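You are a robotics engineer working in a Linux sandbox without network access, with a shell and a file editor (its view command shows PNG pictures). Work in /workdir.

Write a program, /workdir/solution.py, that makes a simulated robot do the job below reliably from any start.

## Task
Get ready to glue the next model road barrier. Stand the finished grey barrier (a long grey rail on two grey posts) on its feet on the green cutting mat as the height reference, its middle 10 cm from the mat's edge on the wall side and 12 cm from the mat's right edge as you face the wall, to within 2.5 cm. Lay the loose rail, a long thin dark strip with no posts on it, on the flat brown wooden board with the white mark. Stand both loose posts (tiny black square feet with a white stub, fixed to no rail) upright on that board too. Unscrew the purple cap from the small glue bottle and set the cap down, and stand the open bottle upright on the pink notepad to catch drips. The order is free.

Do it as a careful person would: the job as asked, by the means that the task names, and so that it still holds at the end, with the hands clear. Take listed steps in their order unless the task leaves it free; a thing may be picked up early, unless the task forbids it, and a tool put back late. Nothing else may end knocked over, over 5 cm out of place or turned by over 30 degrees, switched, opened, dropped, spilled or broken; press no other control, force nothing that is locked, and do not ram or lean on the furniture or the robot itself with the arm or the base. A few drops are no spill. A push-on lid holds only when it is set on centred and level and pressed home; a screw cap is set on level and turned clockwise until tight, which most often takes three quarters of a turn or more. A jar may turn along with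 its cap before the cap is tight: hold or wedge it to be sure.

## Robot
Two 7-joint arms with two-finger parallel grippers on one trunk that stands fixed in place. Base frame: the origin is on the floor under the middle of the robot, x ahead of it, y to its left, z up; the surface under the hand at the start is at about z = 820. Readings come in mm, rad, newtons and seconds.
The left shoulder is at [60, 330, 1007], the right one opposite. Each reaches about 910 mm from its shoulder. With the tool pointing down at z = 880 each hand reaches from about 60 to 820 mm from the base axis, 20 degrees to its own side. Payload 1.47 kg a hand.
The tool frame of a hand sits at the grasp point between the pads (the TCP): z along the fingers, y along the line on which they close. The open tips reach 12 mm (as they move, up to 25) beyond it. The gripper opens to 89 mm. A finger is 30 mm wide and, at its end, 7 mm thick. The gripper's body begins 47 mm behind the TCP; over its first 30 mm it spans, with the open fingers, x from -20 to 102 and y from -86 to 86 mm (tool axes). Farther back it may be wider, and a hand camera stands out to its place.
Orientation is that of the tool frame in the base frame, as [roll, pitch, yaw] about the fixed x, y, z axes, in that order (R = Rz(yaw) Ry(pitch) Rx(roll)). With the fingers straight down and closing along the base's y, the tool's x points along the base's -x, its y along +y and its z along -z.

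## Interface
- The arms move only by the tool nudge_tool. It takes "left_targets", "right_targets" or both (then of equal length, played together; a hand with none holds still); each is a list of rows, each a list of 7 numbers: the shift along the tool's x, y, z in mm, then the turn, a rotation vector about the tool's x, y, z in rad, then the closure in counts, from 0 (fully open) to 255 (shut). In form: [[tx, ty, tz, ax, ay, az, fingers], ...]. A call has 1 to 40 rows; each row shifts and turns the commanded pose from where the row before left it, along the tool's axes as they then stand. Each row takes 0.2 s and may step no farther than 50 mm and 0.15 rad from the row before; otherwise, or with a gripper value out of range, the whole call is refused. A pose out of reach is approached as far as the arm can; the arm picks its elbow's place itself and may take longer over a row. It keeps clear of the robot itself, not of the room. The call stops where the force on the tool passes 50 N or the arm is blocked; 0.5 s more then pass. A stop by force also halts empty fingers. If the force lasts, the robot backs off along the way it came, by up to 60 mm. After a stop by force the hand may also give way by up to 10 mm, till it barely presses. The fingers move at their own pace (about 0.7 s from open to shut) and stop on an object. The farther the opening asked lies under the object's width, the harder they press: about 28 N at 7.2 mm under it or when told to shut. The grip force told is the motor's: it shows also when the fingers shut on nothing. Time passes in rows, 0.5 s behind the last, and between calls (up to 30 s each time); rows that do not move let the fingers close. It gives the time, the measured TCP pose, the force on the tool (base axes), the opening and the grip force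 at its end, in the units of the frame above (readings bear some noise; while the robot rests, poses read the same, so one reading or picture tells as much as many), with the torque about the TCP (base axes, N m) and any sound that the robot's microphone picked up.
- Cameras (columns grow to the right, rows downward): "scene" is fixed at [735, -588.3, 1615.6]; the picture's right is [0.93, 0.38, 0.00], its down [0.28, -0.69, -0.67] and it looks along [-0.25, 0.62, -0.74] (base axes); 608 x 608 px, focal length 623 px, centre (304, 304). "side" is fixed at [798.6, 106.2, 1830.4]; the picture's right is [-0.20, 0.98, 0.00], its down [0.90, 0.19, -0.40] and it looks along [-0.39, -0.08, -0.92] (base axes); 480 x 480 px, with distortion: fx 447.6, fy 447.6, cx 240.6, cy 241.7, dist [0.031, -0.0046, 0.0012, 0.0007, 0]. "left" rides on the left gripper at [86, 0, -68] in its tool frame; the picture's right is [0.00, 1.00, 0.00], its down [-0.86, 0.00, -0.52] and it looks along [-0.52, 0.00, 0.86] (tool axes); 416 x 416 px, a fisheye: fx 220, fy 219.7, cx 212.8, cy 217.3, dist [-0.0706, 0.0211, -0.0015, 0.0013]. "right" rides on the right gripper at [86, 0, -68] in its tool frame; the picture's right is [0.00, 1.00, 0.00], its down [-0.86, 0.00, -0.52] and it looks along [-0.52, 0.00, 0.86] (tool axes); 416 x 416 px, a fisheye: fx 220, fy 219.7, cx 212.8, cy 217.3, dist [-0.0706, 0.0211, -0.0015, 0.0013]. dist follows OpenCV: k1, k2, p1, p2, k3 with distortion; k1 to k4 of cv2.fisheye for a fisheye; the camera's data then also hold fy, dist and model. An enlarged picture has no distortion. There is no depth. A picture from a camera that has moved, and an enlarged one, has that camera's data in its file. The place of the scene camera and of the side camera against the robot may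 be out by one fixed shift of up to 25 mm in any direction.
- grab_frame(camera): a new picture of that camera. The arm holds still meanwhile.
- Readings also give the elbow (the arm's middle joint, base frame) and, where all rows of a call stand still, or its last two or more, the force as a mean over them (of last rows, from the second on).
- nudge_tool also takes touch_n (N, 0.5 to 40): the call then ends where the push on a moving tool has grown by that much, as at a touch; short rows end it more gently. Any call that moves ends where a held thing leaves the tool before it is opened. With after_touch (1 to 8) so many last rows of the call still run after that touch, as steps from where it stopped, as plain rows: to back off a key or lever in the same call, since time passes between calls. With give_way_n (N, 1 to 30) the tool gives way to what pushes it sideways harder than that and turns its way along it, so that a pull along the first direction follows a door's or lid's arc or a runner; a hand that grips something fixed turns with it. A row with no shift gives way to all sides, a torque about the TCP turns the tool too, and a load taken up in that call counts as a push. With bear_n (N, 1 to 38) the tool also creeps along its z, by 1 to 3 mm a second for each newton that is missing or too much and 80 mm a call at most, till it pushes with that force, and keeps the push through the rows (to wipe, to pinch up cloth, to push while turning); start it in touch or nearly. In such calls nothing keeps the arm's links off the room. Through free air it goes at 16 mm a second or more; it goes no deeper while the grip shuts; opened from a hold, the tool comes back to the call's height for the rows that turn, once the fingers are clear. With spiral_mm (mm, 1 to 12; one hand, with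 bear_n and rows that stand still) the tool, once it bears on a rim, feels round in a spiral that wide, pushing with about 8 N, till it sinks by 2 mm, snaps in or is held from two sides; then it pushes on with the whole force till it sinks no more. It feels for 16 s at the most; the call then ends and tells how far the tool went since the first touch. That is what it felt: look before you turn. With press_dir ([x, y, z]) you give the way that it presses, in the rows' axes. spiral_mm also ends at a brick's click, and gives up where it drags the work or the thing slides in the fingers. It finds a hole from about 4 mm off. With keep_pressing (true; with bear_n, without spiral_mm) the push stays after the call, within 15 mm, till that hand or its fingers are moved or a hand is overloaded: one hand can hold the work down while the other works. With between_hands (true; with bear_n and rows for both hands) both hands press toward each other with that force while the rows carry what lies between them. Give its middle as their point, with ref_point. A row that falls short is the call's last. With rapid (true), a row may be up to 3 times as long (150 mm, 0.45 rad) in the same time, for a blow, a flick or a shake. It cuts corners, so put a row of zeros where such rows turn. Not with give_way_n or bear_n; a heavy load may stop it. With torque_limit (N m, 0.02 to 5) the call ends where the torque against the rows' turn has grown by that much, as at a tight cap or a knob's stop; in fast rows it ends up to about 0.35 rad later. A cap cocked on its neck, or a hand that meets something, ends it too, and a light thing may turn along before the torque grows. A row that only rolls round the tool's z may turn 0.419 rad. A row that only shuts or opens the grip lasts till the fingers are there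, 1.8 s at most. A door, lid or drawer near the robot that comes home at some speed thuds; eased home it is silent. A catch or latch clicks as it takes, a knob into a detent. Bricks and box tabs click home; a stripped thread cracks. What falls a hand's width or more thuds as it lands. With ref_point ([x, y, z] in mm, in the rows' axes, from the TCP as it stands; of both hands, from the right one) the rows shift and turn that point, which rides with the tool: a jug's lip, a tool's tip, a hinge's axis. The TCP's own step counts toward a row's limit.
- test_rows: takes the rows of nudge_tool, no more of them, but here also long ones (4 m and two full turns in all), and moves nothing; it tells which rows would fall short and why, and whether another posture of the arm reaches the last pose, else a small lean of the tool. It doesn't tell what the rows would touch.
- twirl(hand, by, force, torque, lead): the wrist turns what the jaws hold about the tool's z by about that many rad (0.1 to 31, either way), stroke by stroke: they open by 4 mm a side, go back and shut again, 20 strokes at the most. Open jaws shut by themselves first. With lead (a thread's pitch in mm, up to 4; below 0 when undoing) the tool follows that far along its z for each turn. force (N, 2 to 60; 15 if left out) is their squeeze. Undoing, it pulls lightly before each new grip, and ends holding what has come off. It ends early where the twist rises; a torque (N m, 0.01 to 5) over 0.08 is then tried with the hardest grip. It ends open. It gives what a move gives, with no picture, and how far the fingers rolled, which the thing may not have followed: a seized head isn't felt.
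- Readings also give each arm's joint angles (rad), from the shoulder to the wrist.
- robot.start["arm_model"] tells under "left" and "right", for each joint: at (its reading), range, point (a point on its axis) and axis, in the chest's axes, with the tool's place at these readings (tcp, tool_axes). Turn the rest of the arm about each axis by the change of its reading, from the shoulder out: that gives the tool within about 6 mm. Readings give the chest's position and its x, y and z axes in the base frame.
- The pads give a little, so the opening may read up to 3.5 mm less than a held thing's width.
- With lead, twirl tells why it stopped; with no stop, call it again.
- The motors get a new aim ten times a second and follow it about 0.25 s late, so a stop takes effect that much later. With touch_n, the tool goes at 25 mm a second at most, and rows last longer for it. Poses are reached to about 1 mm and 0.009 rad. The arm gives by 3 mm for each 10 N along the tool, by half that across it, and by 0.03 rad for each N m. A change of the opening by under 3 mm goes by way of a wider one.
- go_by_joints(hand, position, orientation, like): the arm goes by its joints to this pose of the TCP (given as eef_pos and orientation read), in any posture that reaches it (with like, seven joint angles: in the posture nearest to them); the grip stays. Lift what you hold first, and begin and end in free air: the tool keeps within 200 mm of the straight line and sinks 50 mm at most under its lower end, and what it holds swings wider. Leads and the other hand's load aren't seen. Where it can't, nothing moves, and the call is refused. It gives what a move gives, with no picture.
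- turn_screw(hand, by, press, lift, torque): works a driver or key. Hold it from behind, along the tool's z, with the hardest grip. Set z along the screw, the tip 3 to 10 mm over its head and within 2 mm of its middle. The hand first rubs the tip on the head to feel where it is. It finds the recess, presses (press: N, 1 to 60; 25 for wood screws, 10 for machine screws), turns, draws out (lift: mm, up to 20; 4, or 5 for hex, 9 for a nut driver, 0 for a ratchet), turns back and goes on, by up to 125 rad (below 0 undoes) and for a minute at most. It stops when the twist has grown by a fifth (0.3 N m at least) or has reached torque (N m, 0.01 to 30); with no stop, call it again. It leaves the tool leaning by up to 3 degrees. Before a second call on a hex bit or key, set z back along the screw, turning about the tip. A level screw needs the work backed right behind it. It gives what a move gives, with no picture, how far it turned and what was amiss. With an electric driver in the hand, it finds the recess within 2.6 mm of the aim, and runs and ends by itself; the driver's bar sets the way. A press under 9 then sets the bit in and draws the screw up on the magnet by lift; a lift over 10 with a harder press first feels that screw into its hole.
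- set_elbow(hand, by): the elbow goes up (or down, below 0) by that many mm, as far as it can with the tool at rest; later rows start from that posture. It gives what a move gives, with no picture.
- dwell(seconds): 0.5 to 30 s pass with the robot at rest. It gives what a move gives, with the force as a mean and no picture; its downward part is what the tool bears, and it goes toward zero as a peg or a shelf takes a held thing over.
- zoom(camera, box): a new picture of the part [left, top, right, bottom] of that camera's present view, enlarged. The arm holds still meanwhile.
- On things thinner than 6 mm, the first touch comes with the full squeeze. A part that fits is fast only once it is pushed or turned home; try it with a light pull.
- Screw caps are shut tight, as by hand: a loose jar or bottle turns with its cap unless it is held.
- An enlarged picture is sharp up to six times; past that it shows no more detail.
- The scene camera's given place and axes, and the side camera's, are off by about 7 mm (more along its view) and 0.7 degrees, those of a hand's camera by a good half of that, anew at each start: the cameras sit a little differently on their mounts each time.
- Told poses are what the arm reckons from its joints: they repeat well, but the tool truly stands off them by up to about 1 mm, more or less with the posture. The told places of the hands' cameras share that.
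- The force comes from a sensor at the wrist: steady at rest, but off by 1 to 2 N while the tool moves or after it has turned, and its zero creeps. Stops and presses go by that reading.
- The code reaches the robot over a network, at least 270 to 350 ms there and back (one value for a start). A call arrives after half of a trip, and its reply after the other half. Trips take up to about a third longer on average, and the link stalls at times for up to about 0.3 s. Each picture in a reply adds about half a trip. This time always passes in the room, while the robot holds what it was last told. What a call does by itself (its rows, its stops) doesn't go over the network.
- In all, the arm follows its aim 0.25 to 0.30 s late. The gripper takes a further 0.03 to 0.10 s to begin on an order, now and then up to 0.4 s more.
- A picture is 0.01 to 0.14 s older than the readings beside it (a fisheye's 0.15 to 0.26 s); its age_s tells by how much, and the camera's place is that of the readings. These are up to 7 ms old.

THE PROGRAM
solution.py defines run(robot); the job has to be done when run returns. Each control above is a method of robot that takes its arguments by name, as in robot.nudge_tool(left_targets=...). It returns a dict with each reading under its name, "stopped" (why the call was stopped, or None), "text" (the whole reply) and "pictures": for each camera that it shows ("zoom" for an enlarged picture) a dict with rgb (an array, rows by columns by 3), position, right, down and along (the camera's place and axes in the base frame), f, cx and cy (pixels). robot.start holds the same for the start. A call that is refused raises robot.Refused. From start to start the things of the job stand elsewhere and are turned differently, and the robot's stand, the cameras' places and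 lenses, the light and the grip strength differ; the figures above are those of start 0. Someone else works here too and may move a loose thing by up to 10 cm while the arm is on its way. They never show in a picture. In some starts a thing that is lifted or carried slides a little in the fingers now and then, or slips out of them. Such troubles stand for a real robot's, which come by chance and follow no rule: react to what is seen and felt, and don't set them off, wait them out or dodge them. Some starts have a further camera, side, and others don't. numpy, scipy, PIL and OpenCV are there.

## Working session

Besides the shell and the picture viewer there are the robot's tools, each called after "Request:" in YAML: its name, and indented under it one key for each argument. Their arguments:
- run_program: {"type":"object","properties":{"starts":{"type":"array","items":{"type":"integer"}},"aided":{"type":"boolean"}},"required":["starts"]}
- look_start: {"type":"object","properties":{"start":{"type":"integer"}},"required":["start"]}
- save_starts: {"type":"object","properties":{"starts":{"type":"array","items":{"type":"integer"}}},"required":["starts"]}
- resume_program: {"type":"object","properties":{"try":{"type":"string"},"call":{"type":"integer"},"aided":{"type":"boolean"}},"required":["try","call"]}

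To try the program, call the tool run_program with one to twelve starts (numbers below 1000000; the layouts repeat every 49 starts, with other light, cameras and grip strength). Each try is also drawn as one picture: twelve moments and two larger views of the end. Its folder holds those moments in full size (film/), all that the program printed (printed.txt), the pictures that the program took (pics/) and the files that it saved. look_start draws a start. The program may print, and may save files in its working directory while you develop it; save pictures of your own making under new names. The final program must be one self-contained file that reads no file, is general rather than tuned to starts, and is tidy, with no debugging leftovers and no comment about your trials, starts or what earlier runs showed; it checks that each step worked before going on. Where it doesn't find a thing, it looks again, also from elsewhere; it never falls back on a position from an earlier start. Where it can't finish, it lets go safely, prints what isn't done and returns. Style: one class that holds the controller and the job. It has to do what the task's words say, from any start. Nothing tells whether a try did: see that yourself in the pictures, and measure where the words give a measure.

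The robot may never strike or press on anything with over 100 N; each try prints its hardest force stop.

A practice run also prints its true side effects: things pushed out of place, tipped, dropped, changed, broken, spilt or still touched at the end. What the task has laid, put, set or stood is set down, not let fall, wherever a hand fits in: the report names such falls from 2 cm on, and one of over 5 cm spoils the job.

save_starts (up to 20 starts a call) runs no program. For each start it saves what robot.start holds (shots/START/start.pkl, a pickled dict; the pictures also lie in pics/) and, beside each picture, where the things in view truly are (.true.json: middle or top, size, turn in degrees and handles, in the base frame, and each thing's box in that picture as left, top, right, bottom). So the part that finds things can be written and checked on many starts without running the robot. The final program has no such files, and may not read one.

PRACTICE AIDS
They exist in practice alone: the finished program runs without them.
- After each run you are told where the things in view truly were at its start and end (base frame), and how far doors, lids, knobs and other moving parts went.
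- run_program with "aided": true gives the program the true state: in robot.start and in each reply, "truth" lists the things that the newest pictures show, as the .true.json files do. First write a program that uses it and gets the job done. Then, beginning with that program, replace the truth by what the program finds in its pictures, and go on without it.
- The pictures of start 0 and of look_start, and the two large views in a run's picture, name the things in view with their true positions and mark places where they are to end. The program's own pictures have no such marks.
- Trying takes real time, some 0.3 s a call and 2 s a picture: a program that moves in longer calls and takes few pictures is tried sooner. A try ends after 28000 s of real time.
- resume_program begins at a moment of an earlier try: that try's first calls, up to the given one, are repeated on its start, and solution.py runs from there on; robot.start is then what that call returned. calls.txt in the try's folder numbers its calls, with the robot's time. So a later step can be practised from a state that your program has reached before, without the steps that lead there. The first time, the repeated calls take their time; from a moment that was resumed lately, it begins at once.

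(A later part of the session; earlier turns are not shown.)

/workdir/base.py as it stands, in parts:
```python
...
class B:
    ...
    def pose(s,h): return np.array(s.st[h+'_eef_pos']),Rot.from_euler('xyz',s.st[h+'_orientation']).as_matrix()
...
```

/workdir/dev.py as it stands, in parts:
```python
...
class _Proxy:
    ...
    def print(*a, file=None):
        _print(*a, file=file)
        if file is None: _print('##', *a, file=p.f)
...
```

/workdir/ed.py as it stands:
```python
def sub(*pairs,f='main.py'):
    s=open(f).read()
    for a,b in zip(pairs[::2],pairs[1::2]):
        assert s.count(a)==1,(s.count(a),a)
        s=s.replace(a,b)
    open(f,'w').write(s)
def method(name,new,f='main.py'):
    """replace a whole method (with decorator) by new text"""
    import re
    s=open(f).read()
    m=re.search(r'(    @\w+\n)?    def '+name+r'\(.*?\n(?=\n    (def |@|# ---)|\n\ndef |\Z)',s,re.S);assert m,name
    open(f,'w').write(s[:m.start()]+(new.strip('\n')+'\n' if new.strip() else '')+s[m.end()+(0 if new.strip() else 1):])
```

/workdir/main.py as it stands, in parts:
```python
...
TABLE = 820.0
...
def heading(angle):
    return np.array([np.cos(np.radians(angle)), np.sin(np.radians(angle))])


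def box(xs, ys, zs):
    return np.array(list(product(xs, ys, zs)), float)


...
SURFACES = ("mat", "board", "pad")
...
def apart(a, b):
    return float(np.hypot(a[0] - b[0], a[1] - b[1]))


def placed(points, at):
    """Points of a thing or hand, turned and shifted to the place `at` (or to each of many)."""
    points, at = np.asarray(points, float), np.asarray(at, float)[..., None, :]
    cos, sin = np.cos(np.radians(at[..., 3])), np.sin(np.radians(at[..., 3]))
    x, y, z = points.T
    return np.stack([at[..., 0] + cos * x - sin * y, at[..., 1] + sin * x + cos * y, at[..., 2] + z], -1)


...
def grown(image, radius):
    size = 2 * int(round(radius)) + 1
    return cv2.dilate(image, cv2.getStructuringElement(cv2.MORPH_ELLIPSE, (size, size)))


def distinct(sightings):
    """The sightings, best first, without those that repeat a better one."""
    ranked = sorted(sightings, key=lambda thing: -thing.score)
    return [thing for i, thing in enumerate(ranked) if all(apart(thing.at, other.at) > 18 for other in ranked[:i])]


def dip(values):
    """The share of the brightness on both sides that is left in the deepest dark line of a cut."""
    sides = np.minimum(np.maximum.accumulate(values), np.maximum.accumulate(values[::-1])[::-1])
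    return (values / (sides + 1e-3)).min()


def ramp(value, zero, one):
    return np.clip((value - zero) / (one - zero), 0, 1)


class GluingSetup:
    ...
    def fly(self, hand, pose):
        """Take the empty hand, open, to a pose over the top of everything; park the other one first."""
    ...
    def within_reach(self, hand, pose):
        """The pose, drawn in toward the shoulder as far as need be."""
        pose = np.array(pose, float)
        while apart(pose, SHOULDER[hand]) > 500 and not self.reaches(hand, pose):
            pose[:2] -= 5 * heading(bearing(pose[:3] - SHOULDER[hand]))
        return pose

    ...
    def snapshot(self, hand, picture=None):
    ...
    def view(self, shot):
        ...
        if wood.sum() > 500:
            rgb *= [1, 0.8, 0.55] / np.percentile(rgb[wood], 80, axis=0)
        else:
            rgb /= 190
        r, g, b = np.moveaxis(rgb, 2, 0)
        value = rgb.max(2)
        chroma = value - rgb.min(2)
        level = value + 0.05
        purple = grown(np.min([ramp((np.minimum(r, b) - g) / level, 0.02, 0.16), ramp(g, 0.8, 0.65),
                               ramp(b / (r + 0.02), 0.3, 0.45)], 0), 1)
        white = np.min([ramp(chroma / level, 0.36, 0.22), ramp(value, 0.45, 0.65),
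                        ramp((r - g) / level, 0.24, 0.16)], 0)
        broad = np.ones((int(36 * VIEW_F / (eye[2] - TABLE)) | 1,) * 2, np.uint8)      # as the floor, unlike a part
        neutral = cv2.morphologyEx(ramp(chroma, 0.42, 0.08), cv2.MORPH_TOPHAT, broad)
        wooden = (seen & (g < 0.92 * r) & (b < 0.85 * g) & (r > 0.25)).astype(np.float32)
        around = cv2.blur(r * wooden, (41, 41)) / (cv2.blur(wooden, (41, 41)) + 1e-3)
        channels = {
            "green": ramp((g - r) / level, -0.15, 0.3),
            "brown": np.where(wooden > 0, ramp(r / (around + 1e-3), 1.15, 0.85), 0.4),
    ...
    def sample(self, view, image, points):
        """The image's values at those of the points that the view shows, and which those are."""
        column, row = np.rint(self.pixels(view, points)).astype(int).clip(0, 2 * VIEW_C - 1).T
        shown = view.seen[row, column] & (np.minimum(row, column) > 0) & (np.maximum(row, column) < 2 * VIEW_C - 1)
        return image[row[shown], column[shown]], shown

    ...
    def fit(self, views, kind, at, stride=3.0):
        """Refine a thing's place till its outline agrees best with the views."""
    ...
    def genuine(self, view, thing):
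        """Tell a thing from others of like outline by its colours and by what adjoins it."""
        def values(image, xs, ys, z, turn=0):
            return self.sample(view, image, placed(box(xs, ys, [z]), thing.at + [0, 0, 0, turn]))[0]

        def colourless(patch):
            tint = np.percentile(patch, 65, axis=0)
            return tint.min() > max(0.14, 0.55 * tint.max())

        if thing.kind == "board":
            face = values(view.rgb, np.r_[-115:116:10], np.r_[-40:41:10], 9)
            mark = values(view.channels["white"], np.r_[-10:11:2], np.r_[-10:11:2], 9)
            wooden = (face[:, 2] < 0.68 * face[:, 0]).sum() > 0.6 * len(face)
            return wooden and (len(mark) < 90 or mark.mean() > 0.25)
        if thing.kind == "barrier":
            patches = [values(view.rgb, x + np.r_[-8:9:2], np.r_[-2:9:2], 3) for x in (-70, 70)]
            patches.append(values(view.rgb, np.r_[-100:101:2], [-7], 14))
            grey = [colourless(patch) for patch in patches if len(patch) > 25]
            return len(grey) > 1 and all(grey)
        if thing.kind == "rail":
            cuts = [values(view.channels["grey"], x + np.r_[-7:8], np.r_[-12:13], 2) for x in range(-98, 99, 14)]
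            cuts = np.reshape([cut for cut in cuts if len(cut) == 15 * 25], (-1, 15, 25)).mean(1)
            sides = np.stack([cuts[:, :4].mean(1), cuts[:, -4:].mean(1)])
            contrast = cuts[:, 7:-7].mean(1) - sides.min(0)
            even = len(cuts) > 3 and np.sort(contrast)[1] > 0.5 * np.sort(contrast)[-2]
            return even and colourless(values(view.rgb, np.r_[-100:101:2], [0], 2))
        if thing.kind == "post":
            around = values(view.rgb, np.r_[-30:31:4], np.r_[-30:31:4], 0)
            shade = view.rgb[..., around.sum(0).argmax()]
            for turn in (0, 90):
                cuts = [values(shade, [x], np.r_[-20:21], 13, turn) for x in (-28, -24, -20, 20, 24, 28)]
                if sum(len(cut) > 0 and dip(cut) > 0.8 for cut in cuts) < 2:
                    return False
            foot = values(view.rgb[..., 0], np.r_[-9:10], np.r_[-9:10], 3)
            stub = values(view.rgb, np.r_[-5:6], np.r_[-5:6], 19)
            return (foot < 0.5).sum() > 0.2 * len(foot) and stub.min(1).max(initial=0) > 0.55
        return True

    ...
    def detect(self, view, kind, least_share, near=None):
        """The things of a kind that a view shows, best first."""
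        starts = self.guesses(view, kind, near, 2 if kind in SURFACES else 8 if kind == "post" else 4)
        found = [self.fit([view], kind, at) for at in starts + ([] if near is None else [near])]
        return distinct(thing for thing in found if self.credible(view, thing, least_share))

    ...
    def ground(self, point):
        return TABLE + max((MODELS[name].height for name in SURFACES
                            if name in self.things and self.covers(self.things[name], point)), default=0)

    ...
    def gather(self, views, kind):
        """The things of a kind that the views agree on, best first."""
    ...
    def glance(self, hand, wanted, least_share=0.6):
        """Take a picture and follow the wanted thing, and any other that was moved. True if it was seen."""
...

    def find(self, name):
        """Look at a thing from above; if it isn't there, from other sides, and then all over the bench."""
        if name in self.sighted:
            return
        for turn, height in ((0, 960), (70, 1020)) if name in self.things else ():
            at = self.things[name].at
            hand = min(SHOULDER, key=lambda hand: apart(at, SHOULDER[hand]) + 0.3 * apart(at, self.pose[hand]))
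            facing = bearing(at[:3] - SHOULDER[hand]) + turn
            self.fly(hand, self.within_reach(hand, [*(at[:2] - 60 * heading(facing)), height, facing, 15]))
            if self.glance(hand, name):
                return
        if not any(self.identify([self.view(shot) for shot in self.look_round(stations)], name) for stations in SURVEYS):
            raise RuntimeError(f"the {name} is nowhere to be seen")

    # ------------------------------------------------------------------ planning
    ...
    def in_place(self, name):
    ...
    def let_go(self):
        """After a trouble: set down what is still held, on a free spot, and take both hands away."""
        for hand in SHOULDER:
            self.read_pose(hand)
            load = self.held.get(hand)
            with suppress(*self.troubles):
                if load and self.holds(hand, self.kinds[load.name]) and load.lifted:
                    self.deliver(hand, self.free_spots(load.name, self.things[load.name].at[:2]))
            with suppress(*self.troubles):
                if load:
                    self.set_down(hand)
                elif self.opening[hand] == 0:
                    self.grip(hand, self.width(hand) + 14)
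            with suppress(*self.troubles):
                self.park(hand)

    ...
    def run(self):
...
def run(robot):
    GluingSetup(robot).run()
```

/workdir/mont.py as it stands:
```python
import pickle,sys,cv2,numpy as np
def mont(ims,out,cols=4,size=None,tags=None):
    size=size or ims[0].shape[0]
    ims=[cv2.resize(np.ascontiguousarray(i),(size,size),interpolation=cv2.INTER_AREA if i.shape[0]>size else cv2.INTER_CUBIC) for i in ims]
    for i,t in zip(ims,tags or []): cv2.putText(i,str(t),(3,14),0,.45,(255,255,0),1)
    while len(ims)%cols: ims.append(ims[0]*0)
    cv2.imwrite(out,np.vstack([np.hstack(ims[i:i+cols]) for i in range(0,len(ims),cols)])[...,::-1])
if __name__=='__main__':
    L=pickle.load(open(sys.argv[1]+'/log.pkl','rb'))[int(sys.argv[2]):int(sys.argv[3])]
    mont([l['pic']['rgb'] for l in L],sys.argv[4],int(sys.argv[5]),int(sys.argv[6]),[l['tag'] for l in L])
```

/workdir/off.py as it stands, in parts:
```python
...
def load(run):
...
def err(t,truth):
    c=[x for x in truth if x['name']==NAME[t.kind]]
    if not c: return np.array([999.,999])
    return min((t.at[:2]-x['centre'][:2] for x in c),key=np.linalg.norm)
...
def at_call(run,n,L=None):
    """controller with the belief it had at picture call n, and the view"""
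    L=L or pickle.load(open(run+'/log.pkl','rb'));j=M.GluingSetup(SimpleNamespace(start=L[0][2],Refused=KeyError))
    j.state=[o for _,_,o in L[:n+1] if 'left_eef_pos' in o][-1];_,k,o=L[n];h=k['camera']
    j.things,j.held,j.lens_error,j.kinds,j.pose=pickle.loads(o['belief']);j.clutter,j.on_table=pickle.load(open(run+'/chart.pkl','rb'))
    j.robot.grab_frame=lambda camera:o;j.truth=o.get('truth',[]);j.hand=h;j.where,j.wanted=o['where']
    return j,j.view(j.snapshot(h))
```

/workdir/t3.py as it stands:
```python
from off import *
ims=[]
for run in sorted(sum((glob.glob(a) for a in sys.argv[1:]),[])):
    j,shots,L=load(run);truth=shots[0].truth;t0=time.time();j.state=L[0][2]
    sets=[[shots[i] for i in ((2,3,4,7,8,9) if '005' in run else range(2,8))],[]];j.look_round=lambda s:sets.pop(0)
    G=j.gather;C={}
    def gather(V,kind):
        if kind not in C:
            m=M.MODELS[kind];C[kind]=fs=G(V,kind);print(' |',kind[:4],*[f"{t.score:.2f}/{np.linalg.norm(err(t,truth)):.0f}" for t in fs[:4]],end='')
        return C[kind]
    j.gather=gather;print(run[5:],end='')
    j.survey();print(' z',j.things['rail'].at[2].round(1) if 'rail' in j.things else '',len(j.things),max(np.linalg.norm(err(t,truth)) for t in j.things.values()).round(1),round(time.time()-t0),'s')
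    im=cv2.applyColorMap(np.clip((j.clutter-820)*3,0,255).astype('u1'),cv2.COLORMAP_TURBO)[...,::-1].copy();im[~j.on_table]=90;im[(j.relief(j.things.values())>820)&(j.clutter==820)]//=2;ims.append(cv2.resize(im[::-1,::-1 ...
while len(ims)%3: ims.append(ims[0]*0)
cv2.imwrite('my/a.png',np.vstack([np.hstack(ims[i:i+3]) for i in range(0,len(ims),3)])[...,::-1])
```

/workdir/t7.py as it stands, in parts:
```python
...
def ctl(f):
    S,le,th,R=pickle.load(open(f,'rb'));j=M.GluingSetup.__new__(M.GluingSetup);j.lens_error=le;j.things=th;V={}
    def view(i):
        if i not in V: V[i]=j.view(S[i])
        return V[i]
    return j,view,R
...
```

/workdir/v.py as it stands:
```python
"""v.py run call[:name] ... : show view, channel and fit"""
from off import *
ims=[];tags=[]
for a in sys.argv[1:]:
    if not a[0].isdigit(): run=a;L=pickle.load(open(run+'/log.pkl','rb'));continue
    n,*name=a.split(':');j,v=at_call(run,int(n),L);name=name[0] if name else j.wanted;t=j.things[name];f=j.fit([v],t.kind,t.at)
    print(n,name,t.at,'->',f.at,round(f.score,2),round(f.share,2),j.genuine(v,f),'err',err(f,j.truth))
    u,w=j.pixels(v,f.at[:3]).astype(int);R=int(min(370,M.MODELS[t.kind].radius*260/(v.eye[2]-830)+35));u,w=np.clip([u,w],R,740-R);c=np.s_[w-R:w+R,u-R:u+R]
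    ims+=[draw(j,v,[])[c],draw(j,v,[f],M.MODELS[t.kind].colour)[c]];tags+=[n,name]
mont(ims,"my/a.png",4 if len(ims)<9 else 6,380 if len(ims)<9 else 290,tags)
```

```bash
cd /workdir && cat > g2.py <<'E'
"""summary of glances: per kind/context, score range, genuine failures, errors"""
from off import *
from multiprocessing import Pool
from collections import defaultdict
def work(run):
    L=pickle.load(open(run+'/log.pkl','rb'));out=[]
    for n,(f,k,o) in enumerate(L):
        if f=='grab_frame' and o['where'][1]:
            j,v=at_call(run,n,L);t=j.things[j.wanted];g=j.fit([v],t.kind,t.at);e=np.linalg.norm(err(g,j.truth))
            if e<15 or e>900: out.append(((t.kind,j.where[2][:4],int(t.at[2]>821)),g.score,g.share,j.genuine(v,g),e if e<900 else 0,f"{run[6:8]}.{run[14:]}:{n}"))
    return out
cv2.setNumThreads(1);D=defaultdict(list)
for o in sum(Pool(2).map(work,sorted(sum((glob.glob(a) for a in sys.argv[1:]),[])),1),[]): D[o[0]].append(o[1:])
for k,v in sorted(D.items()):
    a=np.array([x[:4] for x in v],float);print(*k,len(v),f"score {a[:,0].min():.2f}({v[a[:,0].argmin()][4]})-{np.median(a[:,0]):.2f} share {a[:,1].min():.2f} err {np.median(a[:,3]):.1f}-{a[:,3].max():.1f}({v[a[:,3].argmax()][4]})",'not genuine:',int((a[:,2]==0).sum()),*[x[4] for x in v if not x[2]][:4])
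E
OMP_NUM_THREADS=1 python3 g2.py 'runs/012*'
```

```text
barrier find 0 9 score 0.89(12.4:18)-0.90 share 1.00 err 0.9-1.3(12.3:172) not genuine: 0
barrier find 1 6 score 0.78(12.6:41)-0.82 share 1.00 err 1.0-1.3(12.5:35) not genuine: 0
barrier take 0 9 score 0.90(12.5:22)-0.91 share 0.71 err 1.1-1.7(12.7:22) not genuine: 8 12.2:21 12.3:24 12.3:42 12.3:174
board find 0 9 score 0.78(12.7:163)-0.80 share 0.99 err 1.5-2.0(12.6:165) not genuine: 0
board put_ 0 18 score 0.54(12.7:131)-0.72 share 0.40 err 3.4-6.0(12.6:149) not genuine: 0
bottle find 0 6 score 0.97(12.7:38)-0.98 share 1.00 err 0.7-1.1(12.5:37) not genuine: 0
bottle take 0 6 score 0.70(12.4:39)-0.72 share 0.99 err 0.9-1.6(12.5:40) not genuine: 0
cap find 0 9 score 0.98(12.2:73)-0.99 share 1.00 err 1.0-1.5(12.3:207) not genuine: 0
mat find 0 15 score 0.89(12.6:157)-0.95 share 0.80 err 1.0-2.1(12.3:186) not genuine: 0
mat put_ 0 6 score 0.97(12.7:29)-0.97 share 0.19 err 1.7-2.6(12.2:28) not genuine: 0
open bottle find 0 1 score 0.96(12.4:76)-0.96 share 1.00 err 0.2-0.2(12.4:76) not genuine: 0
open bottle find 1 6 score 0.88(12.4:91)-0.97 share 1.00 err 0.9-1.2(12.3:106) not genuine: 0
open bottle take 0 6 score 0.61(12.4:78)-0.67 share 1.00 err 2.0-2.5(12.2:78) not genuine: 0
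pad find 0 12 score 0.95(12.4:164)-0.96 share 1.00 err 1.2-1.9(12.5:81) not genuine: 0
pad put_ 0 6 score 0.96(12.7:90)-0.96 share 0.58 err 2.0-3.7(12.7:90) not genuine: 0
post find 0 7 score 0.90(12.2:142)-0.91 share 1.00 err 1.4-2.9(12.3:150) not genuine: 0
post find 1 12 score 0.89(12.2:157)-0.91 share 1.00 err 1.2-2.5(12.3:147) not genuine: 0
post take 0 12 score 0.87(12.5:122)-0.88 share 1.00 err 1.5-3.6(12.3:133) not genuine: 0
rail find 1 12 score 0.75(12.5:120)-0.91 share 1.00 err 1.1-2.5(12.3:131) not genuine: 5 12.2:117 12.3:131 12.4:116 12.5:120
rail take 1 6 score 0.89(12.6:107)-0.91 share 1.00 err 1.7-4.2(12.3:116) not genuine: 0
```

```bash
cd /workdir && python3 v.py runs/012_start5 120 22 runs/012_start2 117 21 runs/012_start4 78 39; cat > d1.py <<'E'
import sys;sys.argv+=['a','b']
from t7 import *
j,view,R=ctl('cands/011_start0.pkl')
for i in range(8):
    v=view(i);t=j.fit([v],'rail',[380,280,850,90]);print(i,t.at,round(t.score,2),round(t.share,2),[(x.at,round(x.score,2)) for x in j.detect(v,'rail',.7)])
print([(t.at,t.score) for t in j.gather([view(i) for i in range(8)],'rail')])
E
python3 d1.py
```

```text
120 rail [ 512.7   49.9  829.  -269.4] -> [ 514.7   51.8  829.  -269. ] 0.75 1.0 False err [-0.3 -0.2]
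22 barrier [ 463.5 -284.4  820.   270.1] -> [ 463.9 -285.7  820.   270.1] 0.9 0.87 False err [ 0.9 -0.7]
117 rail [ 463.5   50.6  829.  -270. ] -> [ 463.5   50.5  829.  -270.4] 0.76 1.0 False err [0.5 0.5]
21 barrier [ 364.1 -154.3  820.   270. ] -> [ 363.  -155.1  820.   269.9] 0.9 0.98 False err [-1.  -0.1]
78 bottle [ 479.1 -159.8  820.     0. ] -> [ 476.8 -159.9  820.     0. ] 0.61 1.0 True err [-2.2  0.1]
39 bottle [ 479.8 -159.6  820.     0. ] -> [ 479.6 -159.3  820.     0. ] 0.7 0.99 True err [-0.4  0.7]
0 [376.8 280.9 850.   90.5] 0.84 1.0 [(array([384.5, 303.5, 820. ,  90.1]), np.float64(0.84))]
1 [380. 280. 850.  90.] 0.0 0.0 []
2 [377.3 280.4 850.   90.6] 0.9 0.26 []
3 [380. 280. 850.  90.] 0.0 0.0 []
4 [378.4 280.8 850.   90.2] 0.85 1.0 [(array([366. , 293.7, 820. ,  90.2]), np.float64(0.86)), (array([366.1, 273.8, 820. ,  90.3]), np.float64(0.86))]
5 [380. 280. 850.  90.] 0.0 0.0 []
6 [373.5 277.9 850.   95.2] 0.54 0.27 [(array([ 657.4, -397.1,  820. ,   -1. ]), np.float64(0.82)), (array([912. , 148.7, 820. ,  90.5]), np.float64(0.81))]
7 [380. 280. 850.  90.] 0.0 0.0 [(array([ 673.5, -393.9,  820. ,   -0.4]), np.float64(0.76))]
[]
```

View /workdir/my/a.png

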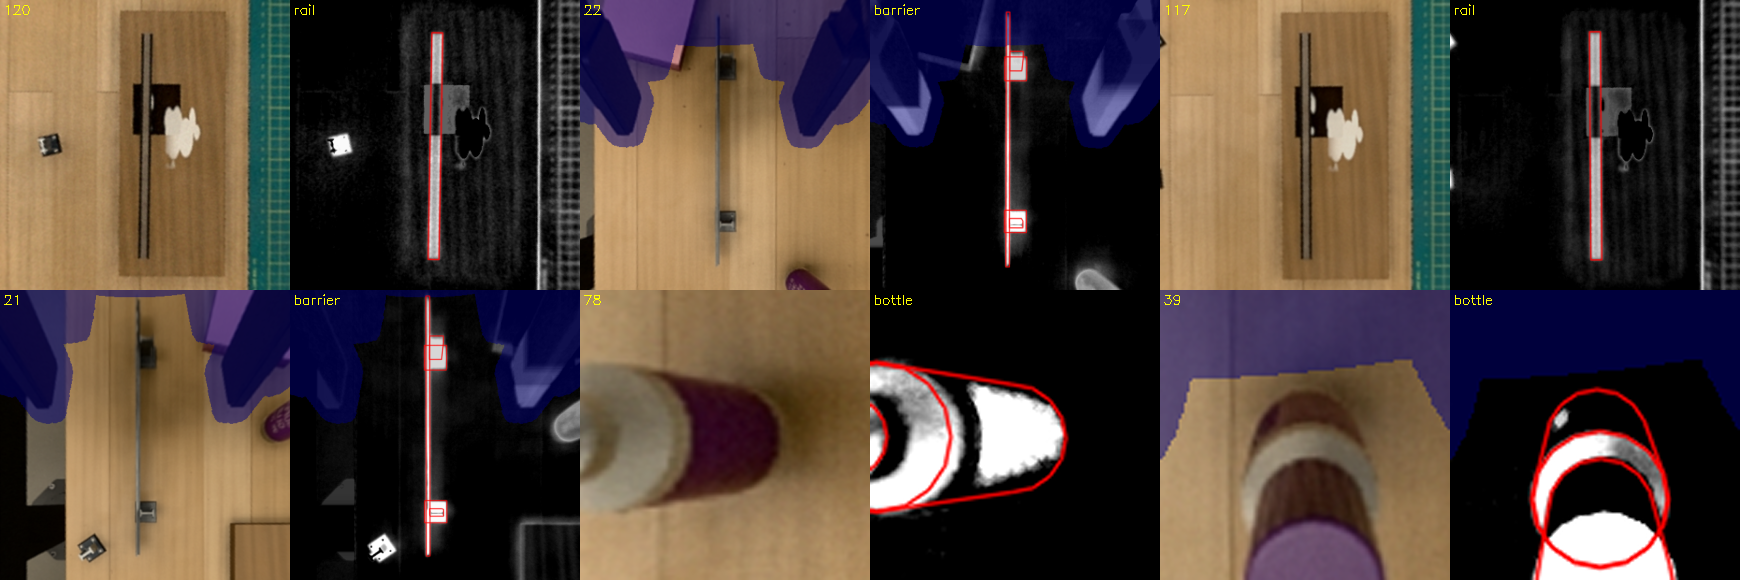

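```bash
cd /workdir && python3 - <<'E'
from ed import *
sub('''        purple = grown(np.min([ramp((np.minimum(r, b) - g) / level, 0.02, 0.16), ramp(g, 0.8, 0.65),
                               ramp(b / (r + 0.02), 0.3, 0.45)], 0), 1)
''','''        lit = [ramp((np.minimum(r, b) - g) / level, 0.02, 0.16), ramp(g, 0.8, 0.65), ramp(b / (r + 0.02), 0.3, 0.45)]
        shaded = [ramp((r - g) / level, 0.32, 0.4), ramp(b / (g + 0.02), 0.6, 0.75), ramp(b / level, 0.22, 0.3),
                  ramp(r, 0.14, 0.2)]
        purple = grown(np.maximum(np.min(lit, 0), np.min(shaded, 0)), 1)
''',
'''        def colourless(patch):
            tint = np.percentile(patch, 65, axis=0)
            return tint.min() > max(0.14, 0.55 * tint.max())

''','',
'''            patches = [values(view.rgb, x + np.r_[-8:9:2], np.r_[-2:9:2], 3) for x in (-70, 70)]
            patches.append(values(view.rgb, np.r_[-100:101:2], [-7], 14))
            grey = [colourless(patch) for patch in patches if len(patch) > 25]
            return len(grey) > 1 and all(grey)
''','''            feet = values(view.rgb, np.r_[-78:-61:2, 62:79:2], np.r_[-2:9:2], 3)
            grey = (feet.min(1) > np.maximum(0.14, 0.6 * feet.max(1))) & (feet.min(1) < 0.7)
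            _, green, blue = values(view.rgb, np.r_[-100:101:2], [-8, -7, -6], 14).T
            return grey.sum() > 0.25 * len(feet) and (blue > 1.2 * green).sum() < 0.1 * len(blue)
''',
'''            cuts = [values(view.channels["grey"], x + np.r_[-7:8], np.r_[-12:13], 2) for x in range(-98, 99, 14)]
            cuts = np.reshape([cut for cut in cuts if len(cut) == 15 * 25], (-1, 15, 25)).mean(1)
            sides = np.stack([cuts[:, :4].mean(1), cuts[:, -4:].mean(1)])
            contrast = cuts[:, 7:-7].mean(1) - sides.min(0)
            even = len(cuts) > 3 and np.sort(contrast)[1] > 0.5 * np.sort(contrast)[-2]
            return even and colourless(values(view.rgb, np.r_[-100:101:2], [0], 2))
''','''            cuts = [values(view.rgb[..., 0], x + np.r_[-7:8], np.r_[-12:13], 2) for x in range(-90, 91, 15)]
            cuts = [cut.reshape(15, 25).mean(0) for cut in cuts if len(cut) == 15 * 25]
            widths = [darkening(cut).sum() for cut in cuts if min(cut[0], cut[-1]) > 0.5]
            red, green, _ = values(view.rgb, np.r_[-100:101:2], [0], 2).sum(0)
            return len(widths) > 3 and min(widths) > 0.5 * np.median(widths) and 0.7 * red < green < 1.15 * red
''',
'dip(cut) > 0.8','darkening(cut).max() < 0.2',
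'''def dip(values):
    """The share of the brightness on both sides that is left in the deepest dark line of a cut."""
    sides = np.minimum(np.maximum.accumulate(values), np.maximum.accumulate(values[::-1])[::-1])
    return (values / (sides + 1e-3)).min()
''','''def darkening(cut):
    """By what share each point of a cut through a picture is darker than both sides of it."""
    return 1 - cut / (np.minimum(np.maximum.accumulate(cut), np.maximum.accumulate(cut[::-1])[::-1]) + 1e-3)
''',
'''    return [thing for i, thing in enumerate(ranked) if all(apart(thing.at, other.at) > 18 for other in ranked[:i])]
''','''    return [thing for i, thing in enumerate(ranked)
            if all(apart(thing.at, other.at) > 18 or abs(thing.at[2] - other.at[2]) > 12 for other in ranked[:i])]
''',
'''            if self.glance(hand, name):
                return
        if not any(''','''            if self.glance(hand, name):
                if name == "rail" and not self.in_place(name):
                    self.gauge_rail(hand)
                return
        if not any(''',
'''    def find(self, name):''','''    def gauge_rail(self, hand):
        """Measure how high the rail lies, from two pictures taken to either side of it."""
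        rail, above, views = self.things["rail"], self.pose[hand], []
        for side in (-50, 50):
            self.fly(hand, self.within_reach(hand, above + [*(side * heading(rail.at[3] + 90)), 0, 0, 0]))
            views.append(self.view(self.snapshot(hand)))
        fits = [self.fit(views, "rail", [*rail.at[:2], TABLE + z, rail.at[3]]) for z in (0, 10, 20, 30)]
        rail.at = distinct(fits)[0].at
        if rail.at[2] < self.ground(rail.at) + 5:
            rail.at[2] = self.ground(rail.at)

    def find(self, name):''',
'''        """After a trouble: set down what is still held, on a free spot, and take both hands away."""
''','''        """After a trouble: set down what is still held, on a free spot, and take both hands away."""
        self.sighted &= set(SURFACES)
''')
E
cat > t8.py <<'E'
import sys;sys.argv+=['a','b']
from t7 import *
np.set_printoptions(precision=2)
from collections import defaultdict
D=defaultdict(list)
for f in sorted(glob.glob('cands/*')):
    j,view,R=ctl(f)
    for t,e,W in R:
      for i,s in W:
        if s.share<.6 or t.kind!='rail': continue
        v=view(i)
        def values(image, xs, ys, z, turn=0):
            return j.sample(v, image, M.placed(M.box(xs, ys, [z]), s.at + [0, 0, 0, turn]))[0]
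        cuts = [values(v.rgb[..., 0], x + np.r_[-7:8], np.r_[-12:13], 2) for x in range(-90, 91, 15)]
        cuts = [cut.reshape(15, 25).mean(0) for cut in cuts if len(cut) == 15 * 25]
        w = [M.darkening(cut).sum() for cut in cuts if min(cut[0], cut[-1]) > 0.5]
        red, green, _ = values(v.rgb, np.r_[-100:101:2], [0], 2).sum(0)
        if w and green<1.15*red: D[e<12].append([s.score,min(w)/np.median(w),min(w),np.median(w)])
for k in sorted(D): print(k,len(D[k]));print(np.percentile(D[k],[0,5,25,50,75,95,100],axis=0).T)
E
python3 t8.py; for k in barrier rail; do python3 t7.py $k none 'cands/*' | cut -d' ' -f2- | tr '\n' '|'; echo; done; OMP_NUM_THREADS=1 python3 g2.py 'runs/012*' | grep -E '^(barr|bott|open|cap|rail)'
```

```text
False 18
[[0.7  0.7  0.71 0.74 0.76 0.79 0.82]
 [0.22 0.22 0.35 0.4  0.59 1.   1.  ]
 [0.95 1.   1.64 2.08 3.01 4.24 5.74]
 [2.17 3.93 4.69 5.12 5.37 5.75 5.83]]
True 29
[[0.74 0.8  0.84 0.87 0.89 0.91 0.93]
 [0.52 0.56 0.67 0.78 0.86 0.95 0.95]
 [2.42 2.86 3.21 4.14 4.54 5.2  5.58]
 [3.83 4.26 4.93 5.29 5.64 5.95 6.24]]
T0.85+++|T0.85+++|T0.84+++|T0.84+++|T0.79+++|T0.83++-|T0.82+++|T0.82+++|T0.84+++|T0.82+++|T0.82+++|
T0.83+++ F0.69+|T0.82+++ F0.72+--|T0.85+++|T0.82+++ F0.72+--|T0.81++ F0.77-+ F0.66+--|T0.84+++|F0.72+--|T0.81+-+ F0.70+--|T0.84+++ F0.71+--|T0.83+++ F0.67+--|T0.81+++|
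barrier find 0 9 score 0.89(12.4:18)-0.90 share 1.00 err 0.9-1.3(12.3:172) not genuine: 0
barrier find 1 6 score 0.78(12.6:41)-0.82 share 1.00 err 1.0-1.3(12.5:35) not genuine: 0
barrier take 0 9 score 0.90(12.5:22)-0.91 share 0.71 err 1.1-1.7(12.7:22) not genuine: 0
bottle find 0 6 score 0.97(12.7:38)-0.98 share 1.00 err 0.7-1.1(12.5:37) not genuine: 0
bottle take 0 6 score 0.74(12.4:39)-0.80 share 0.99 err 1.0-1.5(12.5:40) not genuine: 0
cap find 0 9 score 0.98(12.2:73)-0.99 share 1.00 err 1.0-1.5(12.3:207) not genuine: 0
open bottle find 0 1 score 0.96(12.4:76)-0.96 share 1.00 err 0.2-0.2(12.4:76) not genuine: 0
open bottle find 1 6 score 0.85(12.4:91)-0.96 share 1.00 err 0.9-1.2(12.3:106) not genuine: 0
open bottle take 0 6 score 0.68(12.4:78)-0.73 share 1.00 err 1.3-2.1(12.7:83) not genuine: 0
rail find 1 12 score 0.75(12.5:120)-0.91 share 1.00 err 1.1-2.5(12.3:131) not genuine: 0
rail take 1 6 score 0.89(12.6:107)-0.91 share 1.00 err 1.7-4.2(12.3:116) not genuine: 0
```

```bash
cd /workdir && python3 - <<'E'
from ed import *
sub('''            red, green, _ = values(view.rgb, np.r_[-100:101:2], [0], 2).sum(0)
            return len(widths) > 3 and min(widths) > 0.5 * np.median(widths) and 0.7 * red < green < 1.15 * red
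''','''            tint = values(view.rgb, np.r_[-100:101:2], [0], 2).sum(0)
            return len(widths) > 3 and min(widths) > 0.48 * np.median(widths) and tint.min() > 0.55 * tint.max()
''')
E
python3 t7.py rail none 'cands/*' | cut -d' ' -f2- | tr '\n' '|'; python3 t3.py 'runs/011*0' 'runs/012*[3457]'; cat main.py dev.py > solution.py
```

```text
T0.83+++ F0.69+|T0.82+++|T0.85+++|T0.82+++ F0.72+--|T0.81++ F0.77-+ F0.66+--|T0.84+++|F0.72+--|T0.81+-+ F0.78-+ F0.70+--|T0.84+++|T0.83+++|T0.81+++|011_start0 | mat 0.91/1 0.56/106 | boar 0.81/1 | pad 0.88/1 | barr 0.82/1 | bott 0.82/1 | rail 0.80/3 | post 0.85/2 0.82/2 z 846.5 8 3.0 21 s
012_start3 | mat 0.90/1 | boar 0.79/3 0.58/29 | pad 0.88/1 | barr 0.79/1 | bott 0.86/2 | rail 0.81/2 | post 0.84/2 0.83/3 z 848.9 8 2.8 25 s
012_start4 | mat 0.89/1 0.59/105 0.58/105 | boar 0.80/0 0.59/28 | pad 0.85/1 | barr 0.82/0 | bott 0.80/0 | rail 0.72/2 0.66/544 | post 0.83/1 0.82/0 z 847.3 8 1.9 23 s
012_start5 | mat 0.91/1 0.66/107 | boar 0.80/1 0.61/33 | pad 0.87/0 | barr 0.84/0 | bott 0.82/0 | rail 0.84/1 | post 0.84/1 0.84/1 z 846.9 8 1.3 21 s
012_start7 | mat 0.89/0 0.69/106 | boar 0.76/1 | pad 0.87/1 | barr 0.82/1 | bott 0.83/1 | rail 0.81/2 | post 0.84/1 0.84/1 z 846.0 8 2.4 30 s
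```

```bash
cd /workdir && python3 t7.py rail bad 'cands/*' >/dev/null
```

```text
(no output)
```

View /workdir/my/a.png

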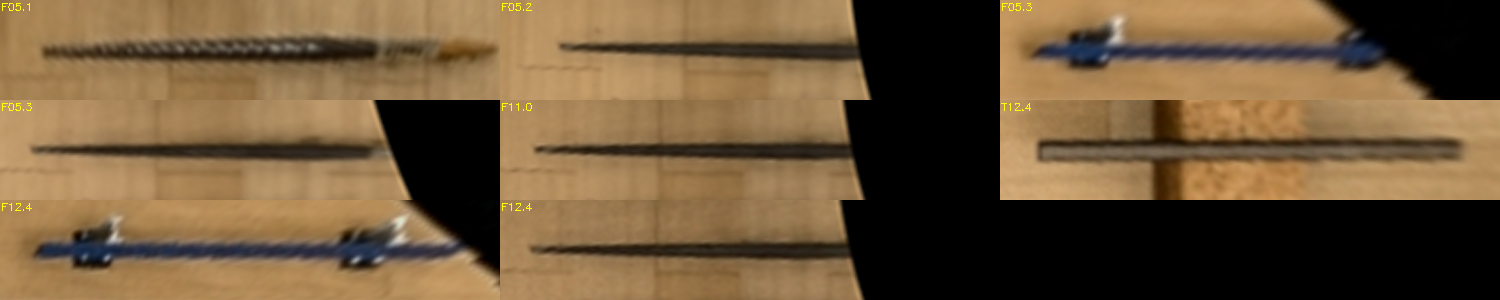

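```bash
cd /workdir && python3 - <<'E'
from ed import *
sub('''            widths = [darkening(cut).sum() for cut in cuts if min(cut[0], cut[-1]) > 0.5]
            tint = values(view.rgb, np.r_[-100:101:2], [0], 2).sum(0)
            return len(widths) > 3 and min(widths) > 0.48 * np.median(widths) and tint.min() > 0.55 * tint.max()
''','''            widths = sorted(darkening(cut).sum() for cut in cuts if min(cut[0], cut[-1]) > 0.5)
            return len(widths) > 3 and widths[1] > 0.62 * np.median(widths) and not painted([-4, -2, 0, 2, 4], 2)
''',
'''            _, green, blue = values(view.rgb, np.r_[-100:101:2], [-8, -7, -6], 14).T
            return grey.sum() > 0.25 * len(feet) and (blue > 1.2 * green).sum() < 0.1 * len(blue)
''','''            return grey.sum() > 0.25 * len(feet) and not painted([-8, -7, -6], 14)
''',
'''        if thing.kind == "board":
            face''','''        def painted(ys, z):
            _, green, blue = values(view.rgb, np.r_[-100:101:2], ys, z).T
            return (blue > 1.2 * green + 0.02).sum() > 0.1 * len(blue)

        if thing.kind == "board":
            face''')
E
python3 t7.py rail none 'cands/*' | cut -d' ' -f2- | tr '\n' '|';python3 t7.py barrier none 'cands/*' | cut -d' ' -f2- | tr '\n' '|'; OMP_NUM_THREADS=1 python3 g2.py 'runs/012*' | grep -E '^(barr|rail)'; cat main.py dev.py > solution.py
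```

```text
T0.83+++ F0.69+|T0.82+++ F0.72+--|T0.85+++|T0.82+++ F0.72++-|T0.81++ F0.66+--|T0.84++-|F0.72+--|T0.81+-+ F0.70+--|T0.84+++ F0.71+--|T0.83+++ F0.67+-+|T0.81+++|T0.85+++|T0.85+++|T0.84+++|T0.84+++|T0.79+++|T0.83++-|T0.82+++|T0.82+++|T0.84+++|T0.82+++|T0.82+++|barrier find 0 9 score 0.89(12.4:18)-0.90 share 1.00 err 0.9-1.3(12.3:172) not genuine: 0
barrier find 1 6 score 0.78(12.6:41)-0.82 share 1.00 err 1.0-1.3(12.5:35) not genuine: 0
barrier take 0 9 score 0.90(12.5:22)-0.91 share 0.71 err 1.1-1.7(12.7:22) not genuine: 0
rail find 1 12 score 0.75(12.5:120)-0.91 share 1.00 err 1.1-2.5(12.3:131) not genuine: 0
rail take 1 6 score 0.89(12.6:107)-0.91 share 1.00 err 1.7-4.2(12.3:116) not genuine: 0
```

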